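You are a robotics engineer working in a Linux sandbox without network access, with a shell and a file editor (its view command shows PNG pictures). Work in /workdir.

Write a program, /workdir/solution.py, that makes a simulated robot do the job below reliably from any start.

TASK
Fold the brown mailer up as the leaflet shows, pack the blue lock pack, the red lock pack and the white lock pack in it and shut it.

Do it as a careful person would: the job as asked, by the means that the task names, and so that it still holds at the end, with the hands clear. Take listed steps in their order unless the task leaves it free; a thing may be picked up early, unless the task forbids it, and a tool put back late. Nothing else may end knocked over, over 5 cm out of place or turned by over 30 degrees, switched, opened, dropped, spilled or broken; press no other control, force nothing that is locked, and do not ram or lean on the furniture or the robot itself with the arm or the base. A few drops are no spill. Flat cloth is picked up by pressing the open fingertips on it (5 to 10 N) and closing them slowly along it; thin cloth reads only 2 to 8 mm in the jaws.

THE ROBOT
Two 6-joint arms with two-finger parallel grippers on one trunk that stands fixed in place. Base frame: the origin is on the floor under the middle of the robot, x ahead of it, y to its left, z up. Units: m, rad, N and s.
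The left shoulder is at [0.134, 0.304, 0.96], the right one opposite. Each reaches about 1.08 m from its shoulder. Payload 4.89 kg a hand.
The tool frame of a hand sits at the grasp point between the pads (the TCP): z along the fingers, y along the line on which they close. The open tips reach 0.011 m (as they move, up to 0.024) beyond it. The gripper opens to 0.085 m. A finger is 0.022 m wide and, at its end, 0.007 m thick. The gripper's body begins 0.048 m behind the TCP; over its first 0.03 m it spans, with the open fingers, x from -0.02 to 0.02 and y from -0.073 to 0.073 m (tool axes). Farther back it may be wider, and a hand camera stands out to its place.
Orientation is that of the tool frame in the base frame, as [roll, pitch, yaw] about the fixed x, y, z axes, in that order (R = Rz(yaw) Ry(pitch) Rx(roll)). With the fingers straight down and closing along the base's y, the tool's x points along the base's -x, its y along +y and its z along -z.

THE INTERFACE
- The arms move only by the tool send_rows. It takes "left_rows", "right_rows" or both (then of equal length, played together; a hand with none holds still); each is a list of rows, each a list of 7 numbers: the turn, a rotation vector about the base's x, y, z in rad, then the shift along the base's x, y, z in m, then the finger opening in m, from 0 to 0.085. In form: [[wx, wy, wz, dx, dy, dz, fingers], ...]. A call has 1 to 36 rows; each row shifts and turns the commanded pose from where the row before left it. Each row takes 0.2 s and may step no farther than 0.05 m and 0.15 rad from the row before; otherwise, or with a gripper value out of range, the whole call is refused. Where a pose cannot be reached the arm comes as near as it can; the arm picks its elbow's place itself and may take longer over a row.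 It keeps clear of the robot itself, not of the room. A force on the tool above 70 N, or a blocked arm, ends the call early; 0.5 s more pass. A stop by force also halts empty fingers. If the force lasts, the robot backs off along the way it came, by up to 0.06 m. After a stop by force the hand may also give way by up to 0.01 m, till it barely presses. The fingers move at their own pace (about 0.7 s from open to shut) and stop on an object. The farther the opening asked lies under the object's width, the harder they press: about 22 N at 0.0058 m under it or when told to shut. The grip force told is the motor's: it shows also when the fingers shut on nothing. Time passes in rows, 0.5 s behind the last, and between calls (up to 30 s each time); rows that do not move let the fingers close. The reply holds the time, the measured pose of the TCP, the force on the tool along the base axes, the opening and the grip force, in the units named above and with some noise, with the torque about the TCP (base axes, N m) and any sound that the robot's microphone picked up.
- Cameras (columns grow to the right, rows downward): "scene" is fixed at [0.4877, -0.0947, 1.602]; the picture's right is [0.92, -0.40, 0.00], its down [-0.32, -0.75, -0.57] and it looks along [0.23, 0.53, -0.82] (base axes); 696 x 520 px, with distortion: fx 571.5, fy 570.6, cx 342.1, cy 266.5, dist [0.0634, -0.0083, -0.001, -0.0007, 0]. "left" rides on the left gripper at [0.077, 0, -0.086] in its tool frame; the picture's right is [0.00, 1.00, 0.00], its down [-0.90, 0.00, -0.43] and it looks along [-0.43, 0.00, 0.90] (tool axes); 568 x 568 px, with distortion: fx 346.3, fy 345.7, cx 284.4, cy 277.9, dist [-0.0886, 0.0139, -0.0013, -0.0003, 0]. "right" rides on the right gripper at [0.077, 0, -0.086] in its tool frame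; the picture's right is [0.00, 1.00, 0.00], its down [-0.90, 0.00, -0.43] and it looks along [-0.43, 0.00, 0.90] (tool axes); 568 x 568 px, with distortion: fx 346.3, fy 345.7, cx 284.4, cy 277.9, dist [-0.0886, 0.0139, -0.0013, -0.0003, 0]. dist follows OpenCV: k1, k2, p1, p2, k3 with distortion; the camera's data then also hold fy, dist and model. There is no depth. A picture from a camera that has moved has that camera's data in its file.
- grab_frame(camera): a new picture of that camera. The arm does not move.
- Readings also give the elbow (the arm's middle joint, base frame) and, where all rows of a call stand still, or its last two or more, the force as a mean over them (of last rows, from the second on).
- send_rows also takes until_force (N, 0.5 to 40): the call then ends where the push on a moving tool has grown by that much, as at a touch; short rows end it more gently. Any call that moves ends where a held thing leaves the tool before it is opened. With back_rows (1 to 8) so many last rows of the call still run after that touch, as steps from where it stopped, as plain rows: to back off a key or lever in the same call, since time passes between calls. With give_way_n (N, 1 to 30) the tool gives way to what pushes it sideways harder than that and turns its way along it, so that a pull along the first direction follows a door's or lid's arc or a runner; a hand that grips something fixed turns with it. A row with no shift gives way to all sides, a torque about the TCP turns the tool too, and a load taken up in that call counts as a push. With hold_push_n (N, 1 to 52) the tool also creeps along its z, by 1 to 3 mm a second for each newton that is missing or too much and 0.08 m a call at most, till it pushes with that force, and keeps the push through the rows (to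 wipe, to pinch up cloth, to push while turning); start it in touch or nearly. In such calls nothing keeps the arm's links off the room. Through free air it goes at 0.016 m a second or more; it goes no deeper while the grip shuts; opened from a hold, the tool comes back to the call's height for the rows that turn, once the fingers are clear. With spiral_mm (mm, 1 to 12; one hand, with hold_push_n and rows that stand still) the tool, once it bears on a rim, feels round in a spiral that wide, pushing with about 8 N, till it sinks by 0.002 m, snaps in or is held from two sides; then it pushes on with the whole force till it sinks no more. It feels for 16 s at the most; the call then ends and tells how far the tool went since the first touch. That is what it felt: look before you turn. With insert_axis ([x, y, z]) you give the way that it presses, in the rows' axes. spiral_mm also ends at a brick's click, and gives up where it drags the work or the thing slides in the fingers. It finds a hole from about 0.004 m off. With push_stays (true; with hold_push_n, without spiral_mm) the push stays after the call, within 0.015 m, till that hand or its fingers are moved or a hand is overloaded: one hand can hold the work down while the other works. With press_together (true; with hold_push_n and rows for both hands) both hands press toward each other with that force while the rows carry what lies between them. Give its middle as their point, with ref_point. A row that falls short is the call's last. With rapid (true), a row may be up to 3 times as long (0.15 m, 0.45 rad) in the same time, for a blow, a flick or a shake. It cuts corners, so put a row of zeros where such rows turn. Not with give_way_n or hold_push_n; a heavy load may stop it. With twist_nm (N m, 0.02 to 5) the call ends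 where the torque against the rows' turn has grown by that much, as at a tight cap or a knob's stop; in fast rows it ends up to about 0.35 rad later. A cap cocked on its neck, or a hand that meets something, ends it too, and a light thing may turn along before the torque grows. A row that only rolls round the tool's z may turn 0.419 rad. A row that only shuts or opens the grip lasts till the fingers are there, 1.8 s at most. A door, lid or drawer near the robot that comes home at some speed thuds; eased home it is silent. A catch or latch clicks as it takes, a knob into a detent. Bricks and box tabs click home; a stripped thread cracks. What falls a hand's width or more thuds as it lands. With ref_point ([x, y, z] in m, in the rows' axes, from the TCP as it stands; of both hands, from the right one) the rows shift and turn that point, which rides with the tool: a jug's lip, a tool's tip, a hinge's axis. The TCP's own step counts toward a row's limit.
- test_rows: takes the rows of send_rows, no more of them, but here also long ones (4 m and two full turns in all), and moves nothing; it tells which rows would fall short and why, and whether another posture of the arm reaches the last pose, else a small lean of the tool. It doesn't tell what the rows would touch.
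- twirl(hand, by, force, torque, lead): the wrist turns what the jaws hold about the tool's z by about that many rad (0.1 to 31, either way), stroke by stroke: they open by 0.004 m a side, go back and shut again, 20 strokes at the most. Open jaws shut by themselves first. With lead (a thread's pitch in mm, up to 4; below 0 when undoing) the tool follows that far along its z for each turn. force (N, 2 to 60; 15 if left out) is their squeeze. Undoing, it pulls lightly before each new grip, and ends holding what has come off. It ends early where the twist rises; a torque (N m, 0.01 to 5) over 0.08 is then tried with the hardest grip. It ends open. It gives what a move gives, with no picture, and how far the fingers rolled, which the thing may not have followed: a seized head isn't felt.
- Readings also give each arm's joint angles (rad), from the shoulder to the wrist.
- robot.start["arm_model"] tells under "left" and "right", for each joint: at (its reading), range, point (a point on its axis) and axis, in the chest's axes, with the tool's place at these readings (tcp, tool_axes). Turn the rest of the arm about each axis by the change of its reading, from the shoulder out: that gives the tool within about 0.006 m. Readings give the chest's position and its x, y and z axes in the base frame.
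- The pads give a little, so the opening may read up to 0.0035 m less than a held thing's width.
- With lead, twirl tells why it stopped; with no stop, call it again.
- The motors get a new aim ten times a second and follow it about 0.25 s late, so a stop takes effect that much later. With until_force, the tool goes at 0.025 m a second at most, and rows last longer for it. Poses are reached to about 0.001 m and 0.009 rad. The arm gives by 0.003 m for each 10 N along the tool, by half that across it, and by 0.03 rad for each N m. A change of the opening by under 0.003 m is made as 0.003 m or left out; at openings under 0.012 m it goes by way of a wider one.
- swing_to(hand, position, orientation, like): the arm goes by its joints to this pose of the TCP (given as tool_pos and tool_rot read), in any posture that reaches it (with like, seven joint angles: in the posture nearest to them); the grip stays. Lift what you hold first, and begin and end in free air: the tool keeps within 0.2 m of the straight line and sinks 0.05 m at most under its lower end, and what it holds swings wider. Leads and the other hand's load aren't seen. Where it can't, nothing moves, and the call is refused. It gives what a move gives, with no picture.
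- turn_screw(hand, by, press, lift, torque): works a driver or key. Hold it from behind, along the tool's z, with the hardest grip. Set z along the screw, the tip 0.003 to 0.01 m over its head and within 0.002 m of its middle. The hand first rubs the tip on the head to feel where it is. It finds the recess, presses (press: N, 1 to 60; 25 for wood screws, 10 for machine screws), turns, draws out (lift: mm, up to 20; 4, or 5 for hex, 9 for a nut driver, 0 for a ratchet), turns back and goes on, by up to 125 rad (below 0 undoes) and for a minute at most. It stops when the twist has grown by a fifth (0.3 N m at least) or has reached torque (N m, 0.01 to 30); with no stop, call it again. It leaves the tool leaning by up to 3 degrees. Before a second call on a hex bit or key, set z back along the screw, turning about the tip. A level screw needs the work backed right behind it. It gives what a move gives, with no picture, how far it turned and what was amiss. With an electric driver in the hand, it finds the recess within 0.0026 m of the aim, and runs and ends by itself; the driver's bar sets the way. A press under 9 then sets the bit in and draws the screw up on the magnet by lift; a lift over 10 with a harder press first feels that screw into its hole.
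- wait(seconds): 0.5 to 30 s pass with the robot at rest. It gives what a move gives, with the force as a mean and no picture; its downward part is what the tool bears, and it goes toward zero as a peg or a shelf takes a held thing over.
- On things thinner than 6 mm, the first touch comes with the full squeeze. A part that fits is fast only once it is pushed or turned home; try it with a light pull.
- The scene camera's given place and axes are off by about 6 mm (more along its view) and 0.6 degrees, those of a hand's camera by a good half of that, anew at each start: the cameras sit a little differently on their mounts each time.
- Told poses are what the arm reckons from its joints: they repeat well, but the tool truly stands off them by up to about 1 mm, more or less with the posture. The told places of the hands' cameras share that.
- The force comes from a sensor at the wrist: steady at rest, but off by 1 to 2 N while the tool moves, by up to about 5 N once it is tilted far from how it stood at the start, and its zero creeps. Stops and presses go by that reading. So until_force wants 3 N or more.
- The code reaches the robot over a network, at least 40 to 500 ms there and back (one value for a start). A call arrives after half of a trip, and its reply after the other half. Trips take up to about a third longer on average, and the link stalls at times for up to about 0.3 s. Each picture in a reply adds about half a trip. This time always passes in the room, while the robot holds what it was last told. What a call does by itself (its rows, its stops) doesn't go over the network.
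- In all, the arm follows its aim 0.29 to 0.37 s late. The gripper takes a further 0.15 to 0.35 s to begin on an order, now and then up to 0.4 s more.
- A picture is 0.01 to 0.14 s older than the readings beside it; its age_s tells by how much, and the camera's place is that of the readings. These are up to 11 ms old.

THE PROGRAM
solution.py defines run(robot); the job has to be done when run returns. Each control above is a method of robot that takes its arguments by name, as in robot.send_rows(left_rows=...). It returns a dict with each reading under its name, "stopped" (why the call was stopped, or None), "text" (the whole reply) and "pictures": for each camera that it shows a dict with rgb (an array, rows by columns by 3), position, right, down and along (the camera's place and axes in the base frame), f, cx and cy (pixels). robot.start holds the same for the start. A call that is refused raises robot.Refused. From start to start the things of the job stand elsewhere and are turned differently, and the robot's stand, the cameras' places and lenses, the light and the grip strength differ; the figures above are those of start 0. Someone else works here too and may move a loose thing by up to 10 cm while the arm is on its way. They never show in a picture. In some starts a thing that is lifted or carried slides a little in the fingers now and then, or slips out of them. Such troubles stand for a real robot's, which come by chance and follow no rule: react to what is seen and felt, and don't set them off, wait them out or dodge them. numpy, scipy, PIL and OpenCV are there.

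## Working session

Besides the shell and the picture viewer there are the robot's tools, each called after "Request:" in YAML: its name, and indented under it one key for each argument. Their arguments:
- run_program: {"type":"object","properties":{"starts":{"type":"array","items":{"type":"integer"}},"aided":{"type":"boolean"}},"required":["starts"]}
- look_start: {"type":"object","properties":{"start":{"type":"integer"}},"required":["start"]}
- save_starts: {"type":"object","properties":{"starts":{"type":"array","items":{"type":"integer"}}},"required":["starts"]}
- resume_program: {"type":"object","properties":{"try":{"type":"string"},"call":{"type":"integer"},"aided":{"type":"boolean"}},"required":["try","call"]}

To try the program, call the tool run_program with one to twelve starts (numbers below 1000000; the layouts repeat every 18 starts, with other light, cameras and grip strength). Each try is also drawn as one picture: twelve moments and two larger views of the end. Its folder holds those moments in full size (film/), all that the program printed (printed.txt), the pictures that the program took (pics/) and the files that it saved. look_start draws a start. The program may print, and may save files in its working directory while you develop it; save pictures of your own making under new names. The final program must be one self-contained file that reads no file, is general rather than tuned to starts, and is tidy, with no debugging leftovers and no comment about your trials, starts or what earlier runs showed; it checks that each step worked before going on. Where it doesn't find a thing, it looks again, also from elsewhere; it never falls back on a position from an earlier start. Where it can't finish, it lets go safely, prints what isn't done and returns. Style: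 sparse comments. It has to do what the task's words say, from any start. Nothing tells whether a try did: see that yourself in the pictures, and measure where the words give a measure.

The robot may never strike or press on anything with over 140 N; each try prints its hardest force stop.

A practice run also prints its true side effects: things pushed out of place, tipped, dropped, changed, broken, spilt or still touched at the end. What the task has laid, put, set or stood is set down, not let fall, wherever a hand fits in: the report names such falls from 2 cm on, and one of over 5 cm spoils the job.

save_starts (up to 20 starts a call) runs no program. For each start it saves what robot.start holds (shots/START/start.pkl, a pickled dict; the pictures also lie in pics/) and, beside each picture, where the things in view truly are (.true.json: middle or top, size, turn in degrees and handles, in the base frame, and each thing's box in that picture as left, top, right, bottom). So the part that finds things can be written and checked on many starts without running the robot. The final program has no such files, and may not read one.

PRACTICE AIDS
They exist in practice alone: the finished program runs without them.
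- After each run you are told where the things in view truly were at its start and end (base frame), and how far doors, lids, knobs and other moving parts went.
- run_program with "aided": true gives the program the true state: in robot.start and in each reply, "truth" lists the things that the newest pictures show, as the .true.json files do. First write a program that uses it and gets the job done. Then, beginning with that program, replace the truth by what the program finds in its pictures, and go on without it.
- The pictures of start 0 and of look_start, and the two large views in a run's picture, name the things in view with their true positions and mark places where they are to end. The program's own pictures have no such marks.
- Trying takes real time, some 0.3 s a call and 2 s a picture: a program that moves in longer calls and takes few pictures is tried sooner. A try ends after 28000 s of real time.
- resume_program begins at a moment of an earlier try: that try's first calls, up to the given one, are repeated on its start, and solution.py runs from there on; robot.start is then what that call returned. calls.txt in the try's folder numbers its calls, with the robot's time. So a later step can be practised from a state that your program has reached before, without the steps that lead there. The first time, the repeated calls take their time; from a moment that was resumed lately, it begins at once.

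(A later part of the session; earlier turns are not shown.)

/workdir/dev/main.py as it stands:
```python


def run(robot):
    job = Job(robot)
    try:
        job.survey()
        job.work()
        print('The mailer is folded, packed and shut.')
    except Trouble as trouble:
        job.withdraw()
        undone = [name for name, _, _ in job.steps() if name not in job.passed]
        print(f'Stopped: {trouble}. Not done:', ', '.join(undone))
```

```bash
cd /workdir/dev && ls && cat s8.py && cat res.sh && cat mk.sh
```

```text
aid.py
bak7
base.py
blank.png
chk.py
core.py
core_old.py
dbg.py
dry.py
e1.py
e2.py
e3.py
e4.py
e5.py
e6.py
e7.py
fit.py
grip.png
job.py
job_aided.py
kin.py
lay.png
leaf.png
m0.png
m1.png
m2.png
main.py
mk.sh
model.py
mont.py
mounts.pkl
o17.txt
o19.txt
off.py
ops.py
ops2.py
ortho.png
packs.py
poses.py
r_aided.py
recs.py
rep.py
res.sh
s1.py
s2.py
s3.py
s4.py
s5.py
s6.py
s7.py
s8.py
see.py
sub.py
t1.py
t2.py
t3.py
t4.py
t5.py
t6.py
t7.py
top.png
v1.py
v10.py
v11.py
v12.py
v13.py
v14.py
v15.py
v16.py
v17.py
v18.py
v19.py
v2.py
v20.py
v21.py
v22.py
v23.py
v24.py
v25.py
v3.py
v4.py
v5.out
v5.pkl
v5.py
v6.py
v7.py
v8.py
v9.py
vis0.py
DROP = ('white', 78)
def run(robot):
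    job = resumed(robot); rig = job.rig; go = rig.go; armed = [True]
    def g(h, *poses, **o):
        if armed[0] and job.handled == DROP[0] and o.get('step') == 25:
            armed[0] = False; a = poses[0]; x = job.M.local(a.tip)[0]
            go(h, a, a.moved((DROP[1] - x) * job.M.R[:, 0]), **o); rig.carrying = None
            go(h, rig.aim[h].opened(42), rest=4); rig.aim[h] = rig.aim[h].opened(28); rig.move(h, rest=4); rig.carrying = h
            raise Trouble('forced slip')
        go(h, *poses, **o)
    rig.go = g; look = job.look
    def l():
        try: look()
        finally:
            for c in COLOURS:
                t = job.robot.fresh.get(c + ' lock pack')
                if t: print('     ', c, np.round(job.M.local(1000 * np.array(t['centre']))), round(wrap(t['yaw'] - job.M.yaw)), t['tilt'], '| belief', np.round(job.M.local(job.packs[c].o)), round(wrap(job.packs[c].yaw - job.M.yaw)), job.packs[c].width)
    job.look = l
    try: job.work(); builtins.print('DONE')
    except Trouble as t: job.withdraw(); builtins.print('FAILED', t)
#!/bin/bash
# res.sh RUN CALL snippet.py [more files before the harness]
cd /workdir/dev; f=$(ls ../runs/$1*/state$(printf %04d $2).pkl); sn=$3; shift 3
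python3 - $f > /tmp/state.py <<'P'
import sys,base64,zlib
print('import zlib\nSTATE = pickle.loads(zlib.decompress(base64.b64decode(%r)))' % base64.b64encode(zlib.compress(open(sys.argv[1],'rb').read())))
P
./mk.sh core.py model.py see.py fit.py packs.py poses.py job.py "$@" aid.py /tmp/state.py $sn
#!/bin/bash
cd /workdir/dev; cat "$@" > /workdir/solution.py; python3 -m py_compile /workdir/solution.py
```

```bash
cd /workdir/dev && wc -l core.py model.py see.py fit.py packs.py poses.py job.py main.py && cat job.py
```

```text
  334 core.py
   81 model.py
  143 see.py
  213 fit.py
   99 packs.py
  142 poses.py
  763 job.py
   12 main.py
 1787 total


class Job:
    """M is the mailer's frame: x along its front and back walls, y towards its lid. B lies on the bench's edge.

    s tells the mailer's left side (-1) from its right (1), and w its front wall (-1) from its back wall (1).
    """

    def __init__(self, robot):
        self.rig, self.robot = Rig(robot), robot
        self.mounts = {camera: np.zeros(6) for camera in CAMERAS}
        self.M, self.B, self.seen, self.angles, self.locked = None, None, None, dict.fromkeys(CREASES, 0.0), set()
        self.packs, self.packed, self.handled = {}, [], None
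        self.S, self.F, self.G, self.lid_side, self.near = None, {}, None, 1, 1
        self.spots, self.clutter = None, None
        self.passed, self.tries = set(), Counter()

    # Looking

    def snap(self, camera):
        balls = [self.rig.body(h, self.rig.measured(h)) for h in HANDS]
        screens = np.vstack([b[0] for b in balls]), np.concatenate([b[1] for b in balls])
        return View(self.robot.grab_frame(camera=camera)['pictures'][camera], camera, self.mounts[camera], screens)

    def gaze(self, h, target, distance, azimuth, tilt, roll=0):
        """A pose from which the hand's camera sees the target; it gives way towards the arm till it is in reach."""
        home = self.rig.home(h, target)
        for t in np.linspace(0, 1, 9):
            a = azimuth + wrap(home - azimuth) * t
            for lean in np.arange(tilt, max(tilt, 25 + 45 * t) + 1, 6):
                ray = -heading(a) * sin(lean) - UP * cos(lean)
                R = turn(ray, roll) @ tool(a, a, lean - 11)
                pose = Pose(target - distance * ray - R @ vec(77, 0, -97), R, OPEN)
                if self.rig.ease(h, pose) > 0.15 and self.rig.apart(h, pose) > 20:
                    return pose
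        raise Trouble(f'the {h} hand cannot look there')

    def view_from(self, h, *where):
        self.rig.travel(h, self.gaze(h, *where))
        return self.snap(h)

    def park(self, h):
        self.rig.travel(h, Pose(self.rig.base[h] + vec(330, -240 * SIDE[h], 130), tool(180 - 35 * SIDE[h]), OPEN))

    def overviews(self, point, distance=400):
        """Views from above, first over a point and then to both sides of it."""
        for shift in (0, 260, -260):
            target = point + shift * heading(self.B.yaw if self.B else bearing(point) - 90)
            for h in sorted(HANDS, key=lambda h: norm(self.rig.base[h] - target)):
                self.park(OTHER[h])
                with suppress(Trouble):
                    yield self.view_from(h, target, distance, self.rig.home(h, target), 10)
                    break

    def find_mailer(self, forms):
        """Searches the whole bench for the mailer, folded in one of these ways."""
        for h in HANDS:
            self.park(h)
        scene = self.snap('scene')
        watched = scene.eye + scene.told[2] * (self.rig.bench - scene.eye[2]) / scene.told[2, 2]
        middle = self.B.at(0, 120) if self.B else EASY_REACH * heading(bearing(watched)) + self.rig.bench * UP
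        views, best = [], (0.0, None, None)
        for view in itertools.chain([scene], self.overviews(middle, 500)):
            views.append(view)
            for some, angles in itertools.product((views[-1:], views), forms):
                score, M = spot_mailer(some, middle, 480, angles, range(0, 360, 8))
                if score > best[0]:
                    best = score, M, angles
            if best[0] > 0.66:
                break
        if best[0] < 0.4:
            raise Trouble('the mailer was not found')
        return Shape(*best[1:])

    def look(self):
        """Finds the mailer, the angles of its creases and the packs anew."""
        guesses = [Shape(self.M, dict(self.angles)), self.seen]
        for spread, tilt in ((52, 40), (30, 30), (65, 45), (52, 40)):
            target, distance = guesses[0].M.at(0, 45, 25), 390 if self.angles['front'] < 45 else 330
            for h in sorted(HANDS, key=lambda h: norm(self.rig.aim[h].tip - target)):
                self.rig.travel(h, self.gaze(h, target, distance, self.B.yaw - 90 + spread * SIDE[h], tilt))
            views = [self.snap(h) for h in HANDS]
            shape, quality = track(views, guesses)
            if quality > GOOD_FIT:
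                break
            forms = [guess.angles for guess in guesses[:2]]
            guesses = [shape] + guesses[:2] if quality > 0.45 else [self.find_mailer(forms)] + guesses[:2]
        else:
            raise Trouble('the mailer cannot be made out')
        self.M = shape.M
        self.angles.update({crease: a for crease, a in shape.angles.items() if self.angles[crease] or abs(a) > 14})
        self.seen = Shape(self.M, dict(self.angles))
        self.locked = {s for s in self.locked if self.rolled(s)}
        if self.angles['lid'] < 25:
            self.follow_packs(views)
        self.expect({})

    def confirm(self):
        """Checks that no bare bench shows where the hands take the mailer to be."""
        points = Shape(self.M, self.angles).place(FACE, FACE_PANEL)
        bare = np.concatenate([self.snap(camera).bare_at(points, 7) for camera in CAMERAS])
        if bare.sum() > 5 + 0.03 * len(bare):
            raise Trouble('the mailer has moved')

    def expect(self, angles, M=None):
        self.angles.update(angles)
        self.M = M or self.M
        packs = [P.at(0, y, P.height) for P in self.packs.values() for y in (-20, 0, 20)]
        self.rig.keep_off = np.vstack([surface(self.M, self.angles)] + packs)

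    def sight_pack(self, colour, views, middle, half):
        score, P = PackFinder(views, colour, Shape(self.M, self.angles), self.B).find(middle, half)
        expected = P and colour in self.packs and norm(P.o - self.packs[colour].o) < 8
        if score < (0.3 if expected else 0.47):
            return False
        P.o[2] = self.rig.bench + BOARD * (panel_at(self.M.local(P.o)) == 0)
        self.packs[colour] = P
        return True

    def seek_pack(self, colour, views):
        """Finds a pack in these views, else in new ones."""
        last = self.packs[colour].o if colour in self.packs else self.B.at(0, 200)
        last = vec(*last[:2], self.rig.bench)
        for view in itertools.chain(views, self.overviews(last), self.overviews(self.B.at(0, 260))):
            if self.sight_pack(colour, [view], last, 150) or self.sight_pack(colour, [view], self.B.at(0, 200), 480):
                return
        raise Trouble(f'the {colour} pack was not found')

    def follow_packs(self, views):
        """Notes which packs lie in their places in the tray, and seeks those that were handled or are seen to be gone."""
        for colour in COLOURS:
            if colour in self.packed:
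                there = self.sight_pack(colour, views, self.M.at(0, 4, BOARD), 60)
            else:
                there = colour != self.handled and all(view.bare_at(self.packs[colour].top(6)).sum() < 35 for view in views)
            if not there:
                self.seek_pack(colour, [])
        self.packed, self.handled = list(itertools.takewhile(self.in_place, COLOURS)), None

    def in_place(self, colour):
        P = self.packs[colour]
        x, y, _ = self.M.local(P.o)
        square = abs(y) < 17 and abs(sin(P.yaw - self.M.yaw)) < 0.35
        return self.rolled(-1) and self.rolled(1) and square and -66 < x < (-18, 9, 66)[COLOURS.index(colour)]

    def calibrate(self):
        """Finds the flat blank from all round, and with it the bench's height and how the hand cameras sit."""
        rig = self.rig
        for _ in range(3):
            M, views = self.find_mailer([{}]).M, []
            target = M.at(0, 50)
            for h in HANDS:
                self.mounts[h][:] = 0
                for distance, side, tilt, roll in ((400, -55, 28, -25), (340, 0, 38, 80), (400, 55, 28, 25), (430, 0, 8, 0)):
                    views.append(self.view_from(h, target, distance, rig.home(h, target) + side, tilt, roll))
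                self.park(h)
            found = [spot_mailer(views, M.o + rise * UP, 60, {}, M.yaw + np.arange(-12, 13, 3)) for rise in range(-60, 61, 15)]
            _, M = max(found, key=lambda f: f[0])
            self.seen, quality = settle(Shape(M, {}), views, [], (20, 14, 8, 5, 3, 2, 2), calibrate=True)
            if quality > 0.78:
                self.M, rig.bench = self.seen.M, self.seen.M.o[2]
                return views
        raise Trouble('the flat mailer cannot be made out')

    def survey(self):
        """Finds the blank, the bench's edge and the packs."""
        rig, views = self.rig, self.calibrate()
        edge = bench_edge(views, self.M.o) or bench_edge(views + list(self.overviews(self.M.o)), self.M.o)
        if edge is None:
            raise Trouble("the bench's edge was not found")
        for h in HANDS:
            target = edge.at(SIDE[h] * 270, 170)
            views.append(self.view_from(h, target, 430, rig.home(h, target), 8))
            self.park(h)
        self.B = bench_edge([v for v in views if edge.local(v.eye)[1] > -10] or views, self.M.o) or edge
        for colour in COLOURS:
            if not self.sight_pack(colour, views, self.B.at(0, 200), 480):
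                self.seek_pack(colour, views[-2:])
        chart = Chart(views, self.B, 560, 4.0)
        room = cv2.distanceTransform(chart.bare().astype(np.uint8), cv2.DIST_L2, 5) * chart.cell
        self.spots = chart.points[::3, ::3][room[::3, ::3] > 48]
        taken = cv2.morphologyEx((chart.seen() & ~chart.bare()).astype(np.uint8), cv2.MORPH_OPEN, np.ones((4, 4)))
        points = chart.points[taken > 0][::2]
        loose = np.vstack([surface(self.M, {})] + [P.top() for P in self.packs.values()])
        self.clutter = points[(self.B.local(points)[:, 1] > 20) & (distance_to(loose, points) > 25)]
        self.choose_places()
        self.expect({})

    def reach(self, stage, frame, s):
        return min(self.rig.ease(HAND[side], *poses) for side, poses in stage(frame, s))

    def choose_places(self):
        """Picks by the arms' reach where the mailer lies for its walls (S), its sides (F) and its lid (G)."""
        B, shifts, flat = self.B, range(-120, 121, 10), surface(Frame(vec(0, 0, 0), 0), {})[::4]

        def pick(options, stage, outline):
            def score(option):
                frame, s, cost = option
                cramped = max(0, 45 - distance_to(self.clutter, frame.at(outline)).min())
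                return min(self.reach(stage, frame, s), 0.3) - cost - abs(B.local(frame.o)[0]) / 2000 - cramped / 100
            return max(options, key=score)[:2]

        self.S, self.lid_side = pick([(B.sub(x, 35, -90 * s), s, 0) for x in shifts for s in (-1, 1)], wall_reach, flat)
        F = pick([(B.sub(x, 11), 0, 0) for x in shifts], side_reach, flat)[0]
        self.F = {s: pick([(F, s, -0.12)] + [(B.sub(x, 11), s, 0) for x in shifts], side_reach, flat)[0] for s in (-1, 1)}
        options = [(B.sub(x, max(62, 4 + 90 * sin(abs(a)) + 48 * cos(a)), a), s, abs(a) / 500)
                   for x in shifts[::2] for a in range(-20, 21, 5) for s in (-1, 1)]
        self.G, self.near = pick(options, lid_reach, flat[np.abs(flat[:, 0]) < 130])

    # Touching

    def press(self, h, pose, force):
        """Comes straight down on the card at pose and pushes with about that force."""
        rig = self.rig
        pose = pose.moved(11 * abs(pose.R[2, 0]) * UP)
        rig.travel(h, pose.moved((75 if pose.tip[2] < rig.bench + 25 else 40) * UP))
        rig.go(h, pose.moved(6 * UP), step=10, until_force=6)
        rig.move(h, rest=4)
        zero, depth = rig.force(h)[2], force / 2.8
        for _ in range(4):
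            rig.go(h, pose.moved(-depth * UP), step=5, rest=3)
            felt = rig.force(h)[2] - zero
            if abs(felt - force) < 0.15 * force:
                break
            depth += np.clip((force - felt) / max(1.5, felt / depth), -5, 6)
        if felt < 0.5 * force:
            raise Trouble(f'the {h} hand found nothing to press on')
        self.confirm()

    def lift(self, h, height=90):
        self.rig.move(h, self.rig.aim[h].moved(20 * UP), step=10)
        self.rig.move(h, self.rig.aim[h].moved((height - 20) * UP))

    def approach(self, h, pose, distance=70, hold=None):
        """Comes in along the fingers, and no farther if they meet something. Before that the other hand takes its hold."""
        self.rig.travel(h, pose.back(distance))
        if hold:
            self.press(OTHER[h], *hold)
        self.rig.go(h, pose, step=10, until_force=8)

    def withdraw(self):
        """Takes both hands out of the work, setting down first what they carry."""
        rig = self.rig
        for h in sorted(HANDS, key=lambda h: rig.aim[h].R[2, 2], reverse=True):
            aim = rig.aim[h]
            if rig.carrying == h and rig.gap(h) > aim.gap + 2:
                rig.move(h, aim.moved((rig.bench + 6 - aim.tip[2]) * UP), step=8, until_force=4)
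            if rig.last[h + '_grasp_force'] > 5 and rig.gap(h) > 1.5:
                rig.move(h, rig.aim[h].opened(min(OPEN, rig.gap(h) + 14)), rest=4)
            if aim.tip[2] < rig.bench + 170:
                away = UP if aim.R[2, 2] < -0.8 else -aim.R[:, 2]
                rig.move(h, rig.aim[h].moved(25 * away), step=10)
                rig.move(h, rig.aim[h].moved(85 * away), step=20)
        rig.carrying = None

    def edge_at(self, point, way):
        """How far the bench's edge lies from a point of the mailer, going one way in the mailer's frame."""
        return -self.B.local(self.M.at(point))[1] / (self.M.R @ way @ self.B.R[:, 1])

    # Moving the mailer

    def bring(self, goal, there):
        for _ in range(8):
            if there():
                return
            (self.carry if self.angles['front'] > 60 else self.drag)(goal)
            self.look()
        raise Trouble('the mailer could not be brought into place')

    def near_to(self, goal, distance, angle):
        return norm(self.M.o - goal.o) < distance and abs(wrap(self.M.yaw - goal.yaw)) < angle

    def bring_to_edge(self, s, x):
        """Moves the tray till its front overhangs the bench as far as a finger needs, out to x on side s."""
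        def there():
            return self.near_to(self.F[s], 24, 5) and all(3 < self.edge_at(a * ALONG_X, vec(0, -1, 0)) < 18 for a in (0, s * x))
        self.bring(self.F[s], there)

    def bring_onto_bench(self, stage):
        def there():
            corners = self.B.local(self.M.at([(x, -WALL_Y, 0) for x in (-SIDE_X, SIDE_X)]))
            in_reach = self.reach(stage, self.M, self.near) > min(0.05, self.reach(stage, self.G, self.near) - 0.1)
            return corners[:, 1].min() > -8 and in_reach and abs(wrap(self.M.yaw - self.G.yaw)) < 25
        self.bring(self.G, there)

    def drag(self, goal):
        """Slides the flat blank with the open fingertips on one of its side walls; it lags behind their turn."""
< truncated lines 297-495 >
... rig.go(h, rig.aim[h].back(60))
        self.lift(OTHER[h])

    def swing_lid(self, s):
        """Swings the lid over with the tuck flap pinched inwards, so that the flap goes in behind the front wall."""
        rig, M, h, start = self.rig, self.M, HAND[s], min(40, self.angles['back'] + self.angles['lid'] - 100)
        self.approach(h, lid_fork(M, s, start, 0, 72, 62 - start), 55)
        rig.go(h, *[lid_fork(M, s, a, 0, 72, np.interp(a, [start, 45], [62 - start, 26])) for a in arc(start, 45)], rest=2)
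        rig.go(h, *[lid_fork(M, s, 45, 0, gap, 26) for gap in arc(72, 46, 4.5)], rest=2)
        rig.go(h, *[lid_fork(M, s, 45, a) for a in np.repeat([58, 75, 88, 98, 110], 2)])
        for pinch in (122, 129):
            rig.go(h, *[lid_fork(M, s, a, pinch) for a in (45, 45, 50, 54)], step=8, rest=3)
            if not rig.move(h, *[lid_fork(M, s, a, pinch) for a in arc(54, 72, 3)], until_force=7):
                break
            rig.go(h, lid_fork(M, s, 45, pinch), step=8)
        else:
            raise Trouble('the tuck flap does not go in')
        gap, slant = rig.aim[h].gap, 90 - 72 + tool_angles(rig.aim[h].R)[2]
        rig.go(h, *[lid_fork(M, s, np.interp(a, [0, slant], [84, 72]), pinch, gap, a) for a in arc(slant, 0, 6)], rest=2)

    def shut(self):
        """Brings the tuck flap in, unless it is in already, and presses the lid home."""
        rig, s = self.rig, self.near
        self.bring_onto_bench(shut_reach)
        M, h = self.M, HAND[s]
        self.park(h)
        self.press(OTHER[h], rim_hold(M, -s), 30)
        if self.angles['lid'] > 62:
            rig.travel(h, M.pose(vec(0, -20, 110), tool(outward(s)), 24))
        else:
            self.swing_lid(s)
        gap = rig.aim[h].gap
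        rig.go(h, M.pose(vec(0, -20, 55), tool(outward(s)), gap), step=4, rest=3)
        zero = rig.force(h)[2]
        for z in (50, 47, 44, 42):
            rig.go(h, M.pose(vec(0, -20, z), tool(outward(s)), gap), step=3, rest=3)
            if rig.force(h)[2] - zero > 7:
                break
        rig.wait(4)
        self.expect({'lid': 91, 'tuck': 89, 'back': 90})
        self.lift(h)
        self.park(h)
        self.lift(OTHER[h])

    # Packs

    def cramped(self, P, crosswise):
        """By how much the open fingertips lack room beside a pack."""
        beside = np.vstack([self.clutter] + [Q.top() for Q in self.packs.values() if norm(Q.o - P.o) > 15])
        tips = [(along, k * 46) if crosswise else (k * 30, along) for k in (-1, 1) for along in (-8, 0, 8)]
        return max(0.0, 8 - distance_to(beside, [P.at(*tip) for tip in tips]).min())

    def grips(self, P, places, in_box=False, card=None, room=3):
        """Ways to take the pack at P and to set it down at one of the places, the easiest first."""
        rig, found = self.rig, []
        card = surface(self.M, self.angles) if card is None else card
        card = card[card[:, 2] > rig.bench + 12]
        cramped = [self.cramped(P, crosswise) for crosswise in (False, True)]
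        if in_box and cramped[0]:
            return []
        styles = ((False,), (12, 22)) if in_box else ((False, True), (12, 22, 32, 42))
        for crosswise, lean, h, flip, place in itertools.product(*styles, HANDS, (0, 180), places):
            take, put = (pack_grip(F, lean, OPEN if crosswise else 52, crosswise) for F in (P.sub(0, 0, flip), place))
            ease = min(rig.ease(h, take.back(80), *raised(take, 35)), rig.ease(h, *raised(put, 75)))
            if ease <= 0.03 + room / 200:
                continue
            poses = [take.back(80).opened(OPEN), take.back(40), *raised(take, 30)]
            poses += [] if in_box else [put, put.moved(45 * UP).back(50)]
            free = min(pose.room(card) for pose in poses)
            if free > room:
                deep = max(0, self.B.local(take.back(80).spheres()[0])[:, 1].max() - 330)
                merit = min(ease, 0.4) + (min(free, 25) - lean - deep / 2) / 100 - crosswise - cramped[crosswise]
                found.append((merit, h, flip, lean, crosswise, place))
        return sorted(found, key=lambda g: -g[0])

    def handy(self, P, room):
        """Whether a pack there can go straight into the finished tray."""
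        return bool(self.grips(P, [self.G], True, surface(self.G, OPEN_TRAY), room))

    def free_spots(self, colour, avoid, room):
        spots, others = self.spots, [P.o for c, P in self.packs.items() if c != colour]
        return spots[(distance_to(avoid, spots) > room) & (distance_to(others, spots) > 95) & (self.B.local(spots)[:, 1] < 310)]

    def move_aside(self, colour, avoid):
        """Sets a pack on the nearest bare place that is clear of the points to avoid and in easy reach."""
        P, spots = self.packs[colour], self.free_spots(colour, avoid, 68)
        for spot in spots[np.argsort(distance_to([P.o], spots))][::4] if self.grips(P, [P]) else []:
            places = [Frame(spot, self.B.yaw + a) for a in (0, 45, -45, 90, -90)]
            places = [place for place in places if self.handy(place, 22)]
            if self.grips(P, places):
                if not self.set_down(*self.take(colour, places, False)):
                    raise Trouble(f'there is no room for the {colour} pack')
                self.handled = None
                return
        self.draw_near(colour)

    def draw_near(self, colour):
        """Slides a pack that cannot be gripped towards the arms and into the open, with the shut fingertips on its top."""
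        rig, P, card, plans = self.rig, self.packs[colour], surface(self.M, self.angles), []
        spots = self.free_spots(colour, card, 50)
        spots = spots[(distance_to([P.o], spots) < 110) & (self.B.local(spots)[:, 1] > 70)]
        for goal in spots[np.argsort(distance_to(list(rig.base.values()), spots))][:1]:
            for h, lean, roll in itertools.product(HANDS, (0, 20, 35, 47, 58), (0, 90, -90, 135, -135)):
                home = rig.home(h, P.o)
                way = [Pose(vec(*p[:2], P.o[2] + P.height), tool(home + roll, home, lean), 0) for p in (P.o, goal)]
                centres, radii = way[0].spheres()
                if (centres[:, 2] - radii).min() > rig.bench + 10 and min(pose.room(card) for pose in way) > 3:
                    plans.append((min(0.3, rig.ease(h, *raised(way[0], 50), *raised(way[1], 90))) - lean / 500, h, way))
        merit, h, way = max(plans, key=lambda plan: plan[0], default=(-1, None, None))
        if merit < -0.1:
            raise Trouble(f'the {colour} pack is out of reach')
        self.park(OTHER[h])
        self.handled = colour
        self.press(h, way[0], 7)
        rig.go(h, rig.aim[h].moved(way[1].tip - way[0].tip), step=8, rest=3)
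        self.lift(h)

    def take(self, colour, places, in_box):
        """Looks at a pack from close by, grips it and lifts it a little."""
        rig = self.rig
        for _ in range(4):
            P = self.packs[colour]
            found = self.grips(P, places, in_box)
            if not found:
                raise Trouble(f'the {colour} pack is out of reach')
            _, h, flip, lean, crosswise, place = found[0]
            self.park(OTHER[h])
            rig.travel(h, pack_grip(P.sub(0, 0, flip), lean, OPEN, crosswise).back(80))
            self.handled, view = colour, self.snap(h)
            if not self.sight_pack(colour, [view], P.o, 45):
                self.seek_pack(colour, [view])
                self.expect({})
            elif norm(self.packs[colour].o - P.o) < 15 and abs(sin(self.packs[colour].yaw - P.yaw)) < 0.25:
                break
        else:
            raise Trouble(f'the {colour} pack does not stay where it is')
        Q = self.packs[colour]
        width = PACK_LENGTH if crosswise else Q.width
        flip += 180 * (cos(Q.yaw - P.yaw) < 0)
        take = pack_grip(Q.sub(0, 0, flip), lean, min(OPEN, width + 20), crosswise, Q.height - 8)
        rig.go(h, take.back(40))
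        rig.go(h, take, step=10, until_force=6)
        rig.go(h, take.opened(width - 6), rest=5)
        if abs(rig.gap(h) - width) > 4:
            raise Trouble(f'the {colour} pack is not in the fingers')
        self.packs[colour] = Pack(place.o, place.yaw, Q.width)
        self.expect({})
        rig.keep_off = rig.keep_off[np.linalg.norm(rig.keep_off - place.at(0, 0, Q.height), axis=1) > 21]
        rig.carrying = h
        rig.go(h, rig.aim[h].moved(30 * UP), step=15)
        return h, pack_grip(place, lean, width - 6, crosswise, Q.height - 8)

    def set_down(self, h, put, slide=None):
        """Lowers the pack till it touches and lets go; keeps it if it stops well above its place."""
        rig = self.rig
        if slide is None:
            rig.travel(h, put.moved(30 * UP))
        rig.move(h, put.moved(20 * UP), put.moved(-5 * UP), step=8, until_force=4)
        high = rig.measured(h, put.gap).tip[2] - put.tip[2]
        if rig.gap(h) < put.gap + 2:
            raise Trouble('the pack has slipped from the fingers')
        if high > 14:
            return False
        if slide is not None:
            rig.go(h, put.moved(slide + max(1.5, high) * UP), step=3, rest=2)
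        rig.carrying = None
        rig.move(h, rig.aim[h].opened(rig.gap(h) + 4.5), rest=4)
        rig.go(h, rig.aim[h].moved(25 * UP), rig.aim[h].moved(45 * UP).back(50), step=15)
        self.expect({})
        return True

    def swept(self):
        """Points of the bench that the mailer or a low hand has yet to pass over."""
        sides = [] if len(self.locked) == 2 else [-1, 1]
        stops = [self.M] + [self.S] * (self.angles['front'] < 45) + [self.F[s] for s in sides] + [self.G]
        frames = [F for a, b in zip(stops, stops[1:]) for F in a.towards(b, 25, 40 * (b is self.S))]
        low = surface(Frame(vec(0, 0, 0), 0), self.angles)[::3]
        hands = [self.F[s].at(s * x, y) for s in sides for x in range(0, 226, 25) for y in (20, 65)]
        return np.vstack([F.at(low[low[:, 2] < 45]) for F in frames] + hands)

    def in_the_way(self, colour):
        """Whether a pack should be moved now: it lies in the mailer's way, or the raised lid might cut it off."""
        P = self.packs[colour]
        if self.angles['tuck'] > 30 or colour in self.packed:
            return False
        outline = P.at([(x, y, 0) for x in (-17, 17) for y in (-33, 0, 33)])
        flat = self.angles['back'] < 30
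        if distance_to(self.swept(), outline).min() < (20 if flat else 8):
            return True
        return flat and self.tries[f'move the {colour} pack out of the way'] < 4 and not self.handy(P, 12)

    def pack(self, colour):
        """Lifts a pack in over a side wall. The second one nudges the first outwards, to make room for the third."""
        rig, M = self.rig, self.M
        x = max([(-39, 11, 43)[len(self.packed)]] + [M.local(self.packs[c].o)[0] + 45 for c in self.packed])
        slide = -2.5 - x if len(self.packed) == 1 else 0
        place = Frame(M.at(x, 4, BOARD), M.yaw)
        if not self.grips(self.packs[colour], [place], True):
            return self.move_aside(colour, surface(M, self.angles))
        h, put = self.take(colour, [place], True)
        start = M.local(rig.aim[h].tip)
        gate = put.moved(M.R @ vec(np.sign(start[0]) * 150 - x, -14, 0))
        hop = [gate.moved(56 * UP), put.moved(56 * UP - 14 * M.R[:, 1]), put.moved(54 * UP)]
        if abs(start[0]) > SIDE_X or abs(start[1]) > WALL_Y:
            rig.travel(h, gate.moved(27 * UP))
            rig.go(h, *hop, step=25, rest=1)
        else:
            rig.go(h, rig.aim[h].moved(26 * UP), hop[-1], step=15, rest=1)
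        if self.set_down(h, put, slide * M.R[:, 0]):
            self.packed.append(colour)
        else:
            rig.go(h, *hop[::-1], gate.moved(27 * UP), step=25)
            raise Trouble('the pack does not go down to its place')

    # The job

    def steps(self):
        """The leaflet's steps: a name, a test that is given some slack once the step has passed, and the k-th attempt."""
        def past(least, *creases):
            return lambda slack: all(self.angles[crease] > least - slack for crease in creases)

        def twice_at_most(name, done, act):
            return name, lambda slack: done(slack) or self.tries[name] >= 2, act

        def is_shut(_):
            return self.angles['back'] + self.angles['lid'] > max(171, 181 - 3 * self.tries['shut the lid'])

        for c in COLOURS:
            yield (f'move the {c} pack out of the way', lambda _, c=c: not self.in_the_way(c),
                   lambda _, c=c: self.move_aside(c, self.swept()))
        for w, wall in ((1, 'back'), (-1, 'front')):
            yield f'raise the {wall} wall', past(79, wall), lambda k, w=w: self.fold_wall(w, 158 + 2 * k)
        for s in (-1, 1):
            yield (f'turn the {HAND[s]} ears in', past(EAR_IN, ('front ear', s), ('back ear', s)),
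                   lambda k, s=s: self.fold_ears(s, 162 + 3 * k))
        yield twice_at_most('square the back wall', past(78, 'back'), lambda _: self.square_back(1))
        for s in (1, -1):
            yield f'roll the {HAND[s]} side over', lambda _, s=s: self.rolled(s), lambda _, s=s: self.roll_side(s)
            yield twice_at_most(f'lock the {HAND[s]} side', lambda _, s=s: s in self.locked,
                                lambda k, s=s: self.lock_side(s, 34 + 12 * k))
        yield 'fold the first wing', past(89, ('wing', -self.near)), lambda k: self.fold_wing(-self.near, 163 + 3 * k)
        yield 'fold the tuck flap', past(42, 'tuck'), lambda k: self.fold_tuck(115 + 4 * k)
        yield 'fold the second wing', past(89, ('wing', self.near)), lambda k: self.fold_wing(self.near, 163 + 3 * k)
        for c in COLOURS:
            yield f'pack the {c} lock pack', lambda _, c=c: c in self.packed, lambda _, c=c: self.pack(c)
        yield 'shut the lid', is_shut, lambda _: self.shut()

    def rolled(self, s):
        outer, top, inner = (self.angles[part, s] for part in ('outer', 'top', 'inner'))
        return outer > 78 and (s in self.locked or outer + top + inner > 255)

    def work(self):
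        """Takes the first step that a look shows not to be done, till none is left."""
        steps = list(self.steps())
        while True:
            for name, done, act in steps:
                if not done(18 * (name in self.passed)):
                    break
                self.passed.add(name)
            else:
                return
            self.passed.discard(name)
            if self.tries[name] == 5:
                raise Trouble(f'could not {name}')
            try:
                act(self.tries[name])
            except Trouble as trouble:
                print(f'{name}: {trouble}')
                self.withdraw()
            self.tries[name] += 1
            try:
                self.look()
            except Trouble as trouble:
                print(f'looking again: {trouble}')
                self.withdraw()
                for h in HANDS:
                    self.park(h)
                self.look()
```

```bash
cd /workdir/dev && sed -n 295,497p job.py
```

```text
                in_reach = rig.ease(h, *way[-1:], *raised(pose, 75)) >= 0.1
                if self.B.local(pose.tip)[1] < 58 or abs(wrap(F.yaw - self.M.yaw)) > 80 or not in_reach:
                    break
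                way.append(pose)
            plans.append((len(way), rig.ease(h, *way), h, way))
        n, _, h, way = max(plans, key=lambda p: p[:2])
        if n < 3:
            raise Trouble('the blank cannot be reached')
        self.park(OTHER[h])
        self.press(h, way[0], 12)
        depth = rig.aim[h].tip - way[0].tip
        rig.go(h, *[p.moved(depth) for p in way[1:]], step=12.1, rest=3)
        self.expect({}, frames[n - 1].sub(0, 0, -lag * n / len(frames)))
        self.lift(h)

    def carry(self, goal):
        """Carries the tray by its front wall; with packs in it, it slides."""
        rig, wall, frames = self.rig, self.angles['front'], self.M.towards(goal)
        x, up, lift = (22, 27, 1) if self.packed else (0, 17, 7)
        tip = vec(x, -WALL_Y - up * cos(wall), 1.5 + up * sin(wall))
        plans = [(h, [F.pose(tip, tool(camera, -90, 90 - wall), 0) for F in frames]) for h in HANDS for camera in (0, 180)]
        h, way = max(plans, key=lambda p: rig.ease(p[0], p[1][0].back(60), *p[1], p[1][-1].back(90)))
        self.park(OTHER[h])
        self.approach(h, way[0].opened(30), 60)
        rig.go(h, way[0], rest=4)
        if 1 < rig.gap(h) < 7:
            rig.carrying = h
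            stopped = rig.move(h, *[p.moved(lift * UP) for p in way], way[-1], step=15, rest=2)
            rig.carrying = None
            at = min(range(len(way)), key=lambda i: norm(way[i].tip - rig.aim[h].tip))
            self.expect({}, frames[at] if stopped else goal)
        rig.move(h, rig.aim[h].opened(30), rest=4)
        rig.go(h, rig.aim[h].back(90))

    # Folding. A crease springs back to about three fifths of its widest bend, so each is bent to `top` and held.

    def fold_wall(self, w, top):
        rig, s = self.rig, self.lid_side
        h, name, end = HAND[s * w], *(('back', 223) if w > 0 else ('front', -92.5))

        def inset(y):
            return self.edge_at(vec(0, y, 0), s * ALONG_X)

        self.bring(self.S, lambda: self.near_to(self.S, 25, 6) and all(27 < inset(y) < 45 - 3 * w for y in (0, end)))
        M, start = self.M, self.angles[name]
        x = min(69 - 3 * w, inset(end) + 26)
        if w > 0:
            keys = np.array([(0, 160, x), (30, 152, x), (70, 148, 50), (98, 135, 10), (101, 35, -10), (top, 35, -10)])
        else:
            keys = np.array([(5, 35, x), (55, 35, x), (105, 35, 59), (top, 35, 59)])
        keys = [a + (b - a) * t for a, b in zip(keys, keys[1:]) for t in np.arange(7) / 6]
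        flap = start + min(0, self.angles['lid']) * (w > 0)
        keys = [key for key in keys if key[0] >= min(flap - 12, 70)]
        under = Pose(M.at(s * x, end - 3 * w, -34 - w), wall_pose(M, s, w, 0, 0, 0).R, 0)
        ready = under if flap < 15 else wall_pose(M, s, w, keys[0][0] - 8, *keys[0][1:])
        self.park(OTHER[h])
        self.approach(h, ready, 80, (wall_hold(M, s, w), 32 - 4 * w))
        way = [wall_pose(M, s, w, *key) for key in keys]
        rig.go(h, *way, step=15, rest=3)
        for _ in range(4):
            short = way[-1].tip - rig.measured(h, 0).tip
            if norm(short) < 1 or norm(rig.aim[h].tip - way[-1].tip) > 15:
                break
            rig.go(h, rig.aim[h].moved(short * min(1.2, 6 / norm(short))), step=3, rest=3)
        rig.wait(12)
        rig.go(h, *[wall_pose(M, s, w, a, np.interp(a, [80, top], [28, 35]), keys[-1][2]) for a in arc(top, 75, 15)], step=10)
        ear = -33 if w > 0 else -15
        self.expect({name: 88, (name + ' ear', -1): ear, (name + ' ear', 1): ear, **({'lid': -22} if w > 0 else {})})
        rig.go(h, rig.aim[h].moved(M.R @ vec(s * 40, 120, 0)) if w > 0 else rig.aim[h].back(70))
        self.lift(OTHER[h])

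    def fold_ears(self, s, top):
        rig, h = self.rig, HAND[s]
        self.bring_to_edge(s, 110)
        self.park(h)
        self.press(OTHER[h], base_hold(self.M, -s, 12), 26)
        for w, name in ((1, 'back'), (-1, 'front')):
            ear, wall = (name + ' ear', s), self.angles[name]
            if self.angles[ear] > EAR_IN:
                continue
            start = max(0, self.angles[ear] - 10)
            self.approach(h, ear_pose(self.M, s, w, wall, start, 8 + 42 * sin(max(0, -self.angles[ear])), 27), 60)
            rig.go(h, *[ear_pose(self.M, s, w, wall, a) for a in arc(start - 1, top, 12)], step=10, rest=3)
            rig.wait(4)
            rig.go(h, *[ear_pose(self.M, s, w, wall, a) for a in arc(top, 85, 20)], ear_pose(self.M, s, w, wall, 80, 6), step=12)
            self.expect({ear: 93, name: min(wall, 83)})
            rig.go(h, rig.aim[h].back(70))
        self.lift(OTHER[h])

    def square_back(self, s):
        """Pushes a back wall that leans out upright, by its lid."""
        rig, h, wall, lid = self.rig, HAND[s], self.angles['back'], self.angles['lid']
        self.park(OTHER[h])
        self.approach(h, lid_push(self.M, s, wall, lid, 14), 60, (base_hold(self.M, -s, 18), 22))
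        rig.go(h, lid_push(self.M, s, wall, lid), lid_push(self.M, s, 91, min(lid, -18) + 14), step=5, rest=5)
        rig.go(h, lid_push(self.M, s, 88, lid, 12), step=8)
        self.expect({'back': 89})
        rig.go(h, rig.aim[h].back(70))
        self.lift(OTHER[h])

    def roll_side(self, s):
        """Raises a side, curls it over the ears and squeezes its inner wall home."""
        rig, h = self.rig, HAND[s]
        self.bring_to_edge(s, 180)
        self.locked.discard(s)
        M, start, rig.clicks = self.M, self.angles['outer', s], 0
        curl = self.angles['top', s] + self.angles['inner', s]
        curled = curl > 45
        y = max(-42, -self.edge_at(vec(s * 190, 0, 0), vec(0, -1, 0)) - 25)
        if curled:
            ready = side_fork(M, s, 45, 40, 100 + 47 * cos(start), min(44, 47 * sin(start) + 4))
        else:
            ready = M.pose(vec(s * 183, y, -33), tool(-90, outward(s), 45), 0) if start < 20 else side_pose(M, s, start - 12, y)
        self.park(OTHER[h])
        self.approach(h, ready, 80, (base_hold(M, -s, 12), 26))
        if not curled:
            rig.go(h, *[side_pose(M, s, a, y) for a in arc(start - 5, 88)], step=12, rest=2)
            rig.go(h, side_fork(M, s, 45, 40, 126, 44), step=7, rest=3)
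        # The upper finger must bear on the inner wall before the other hand lets go.
        low = np.interp(curl, [45, 100], [33, 13])
        rig.go(h, side_fork(M, s, 45, 40, 105, (42 + low) / 2 + 4), side_fork(M, s, 45, 40, 91, low), step=6, rest=2)
        self.expect({('outer', s): 90, ('top', s): 50, ('inner', s): max(10, curl - 40)})
        self.lift(OTHER[h])
        self.park(OTHER[h])
        rig.go(h, *[side_fork(M, s, a, 40, 90.5, np.interp(a, [0, 45], [33, low])) for a in arc(45, 0, 5)], rest=2)
        # The fingers rise as they close, or the tab would jam on the base; then they push it into its slot.
        for rise in (1, 2.5):
            for key in ((34, 90.5, 24), (27, 90, 14), (20, 90, 14 + rise), (13, 90, 14 + 3 * rise), (7, 88.5, 14 + 4 * rise)):
                rig.go(h, side_fork(M, s, 0, *key), step=1.5, rest=3)
            closed = rig.gap(h) < 12
            if closed:
                rig.go(h, side_fork(M, s, 0, 7, 88.5, 4), step=1.5, rest=3)
                break
        self.expect({('top', s): 76, ('inner', s): 103, ('front ear', s): 89, ('back ear', s): 89})
        rig.go(h, side_fork(M, s, 0, 30, 100, 14), rest=3)
        rig.go(h, side_fork(M, s, 0, OPEN, 128, 24), step=5, rest=4)
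        rig.go(h, rig.aim[h].back(60), step=15)
        if closed:
            self.lock_side(s, 24)

    def lock_side(self, s, force):
        """Presses a rolled side down till its tab clicks into the base."""
        h = HAND[s]
        self.park(OTHER[h])
        self.press(h, wall_top(self.M, s), force)
        self.lift(h, 50)
        if self.rig.clicks:
            self.locked.add(s)
            self.expect({('top', s): 92, ('inner', s): 87, 'front': 87, 'back': 87})

    def fold_wing(self, s, top):
        """Starts the fold with the wing between the fingers, since a plain push would swing the lid instead."""
        rig, h = self.rig, HAND[s]
        self.bring_onto_bench(lid_reach)
        start = self.angles['wing', s]
        yaw = np.clip(start, 32, 62) if start < 70 else 32

        def fork(angle, *rest):
            return wing_fork(self.M, s, self.angles['back'], self.angles['lid'] + 8 * min(0, cos(angle)), angle, *rest)

        ready = fork(yaw, yaw, 52, 14, 31 if start < 20 else 24) if start < 70 else fork(start, yaw, 30, 27, 10)
        self.approach(h, ready, 70, (base_hold(self.M, -s, 27), 24))
        if start < 70:
            rig.go(h, *[fork(yaw, yaw, gap, 14, clear) for gap, clear in ((36, 20), (20, 9), (7, 2))], step=4, rest=2)
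            rig.go(h, *[fork(a, a, 7, 14, 2) for a in arc(yaw, 62, 6)], fork(62, 62, 7, 25), step=5)
            rig.go(h, *[fork(62, 62, gap, 25) for gap in (15, 23, 30)], step=2, rest=2)
            start = yaw = 62
        rig.go(h, *[fork(a, np.interp(a, [62, 100], [yaw, 32]), 30) for a in arc(start, top, 7)], step=10, rest=3)
        rig.wait(5)
        rig.go(h, *[fork(a, 32, 30) for a in arc(top, 85, 20)], fork(80, 32, 30, 29, 6), step=12)
        self.expect({('wing', s): 95})
        rig.go(h, rig.aim[h].back(70))
        self.lift(OTHER[h])

    def fold_tuck(self, top):
        """Bends the tuck flap, and with it leans the lid back out of the way of the packs."""
        rig, s = self.rig, self.near
        self.bring_onto_bench(lid_reach)
        h, start = HAND[s], self.angles['tuck']

        def grip(angle, gap=7):
            lid = np.interp(angle, [max(start, 55), top], [self.angles['lid'], -50])
            return tuck_grip(self.M, s, self.angles['back'], lid, angle, gap)

        self.approach(h, grip(start, 40), 60, (base_hold(self.M, -s, 27), 24))
        rig.go(h, grip(start), rest=4)
        rig.go(h, *[grip(a) for a in arc(start, top)], rest=2)
        rig.wait(5)
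        rig.go(h, *[grip(a) for a in arc(top, 62)])
        rig.go(h, rig.aim[h].opened(25), rest=3)
        self.expect({'tuck': 58, 'lid': -28})
        rig.go(h, rig.aim[h].back(60))
        self.lift(OTHER[h])

    def swing_lid(self, s):
        """Swings the lid over with the tuck flap pinched inwards, so that the flap goes in behind the front wall."""
        rig, M, h, start = self.rig, self.M, HAND[s], min(40, self.angles['back'] + self.angles['lid'] - 100)
        self.approach(h, lid_fork(M, s, start, 0, 72, 62 - start), 55)
        rig.go(h, *[lid_fork(M, s, a, 0, 72, np.interp(a, [start, 45], [62 - start, 26])) for a in arc(start, 45)], rest=2)
        rig.go(h, *[lid_fork(M, s, 45, 0, gap, 26) for gap in arc(72, 46, 4.5)], rest=2)
        rig.go(h, *[lid_fork(M, s, 45, a) for a in np.repeat([58, 75, 88, 98, 110], 2)])
        for pinch in (122, 129):
            rig.go(h, *[lid_fork(M, s, a, pinch) for a in (45, 45, 50, 54)], step=8, rest=3)
```

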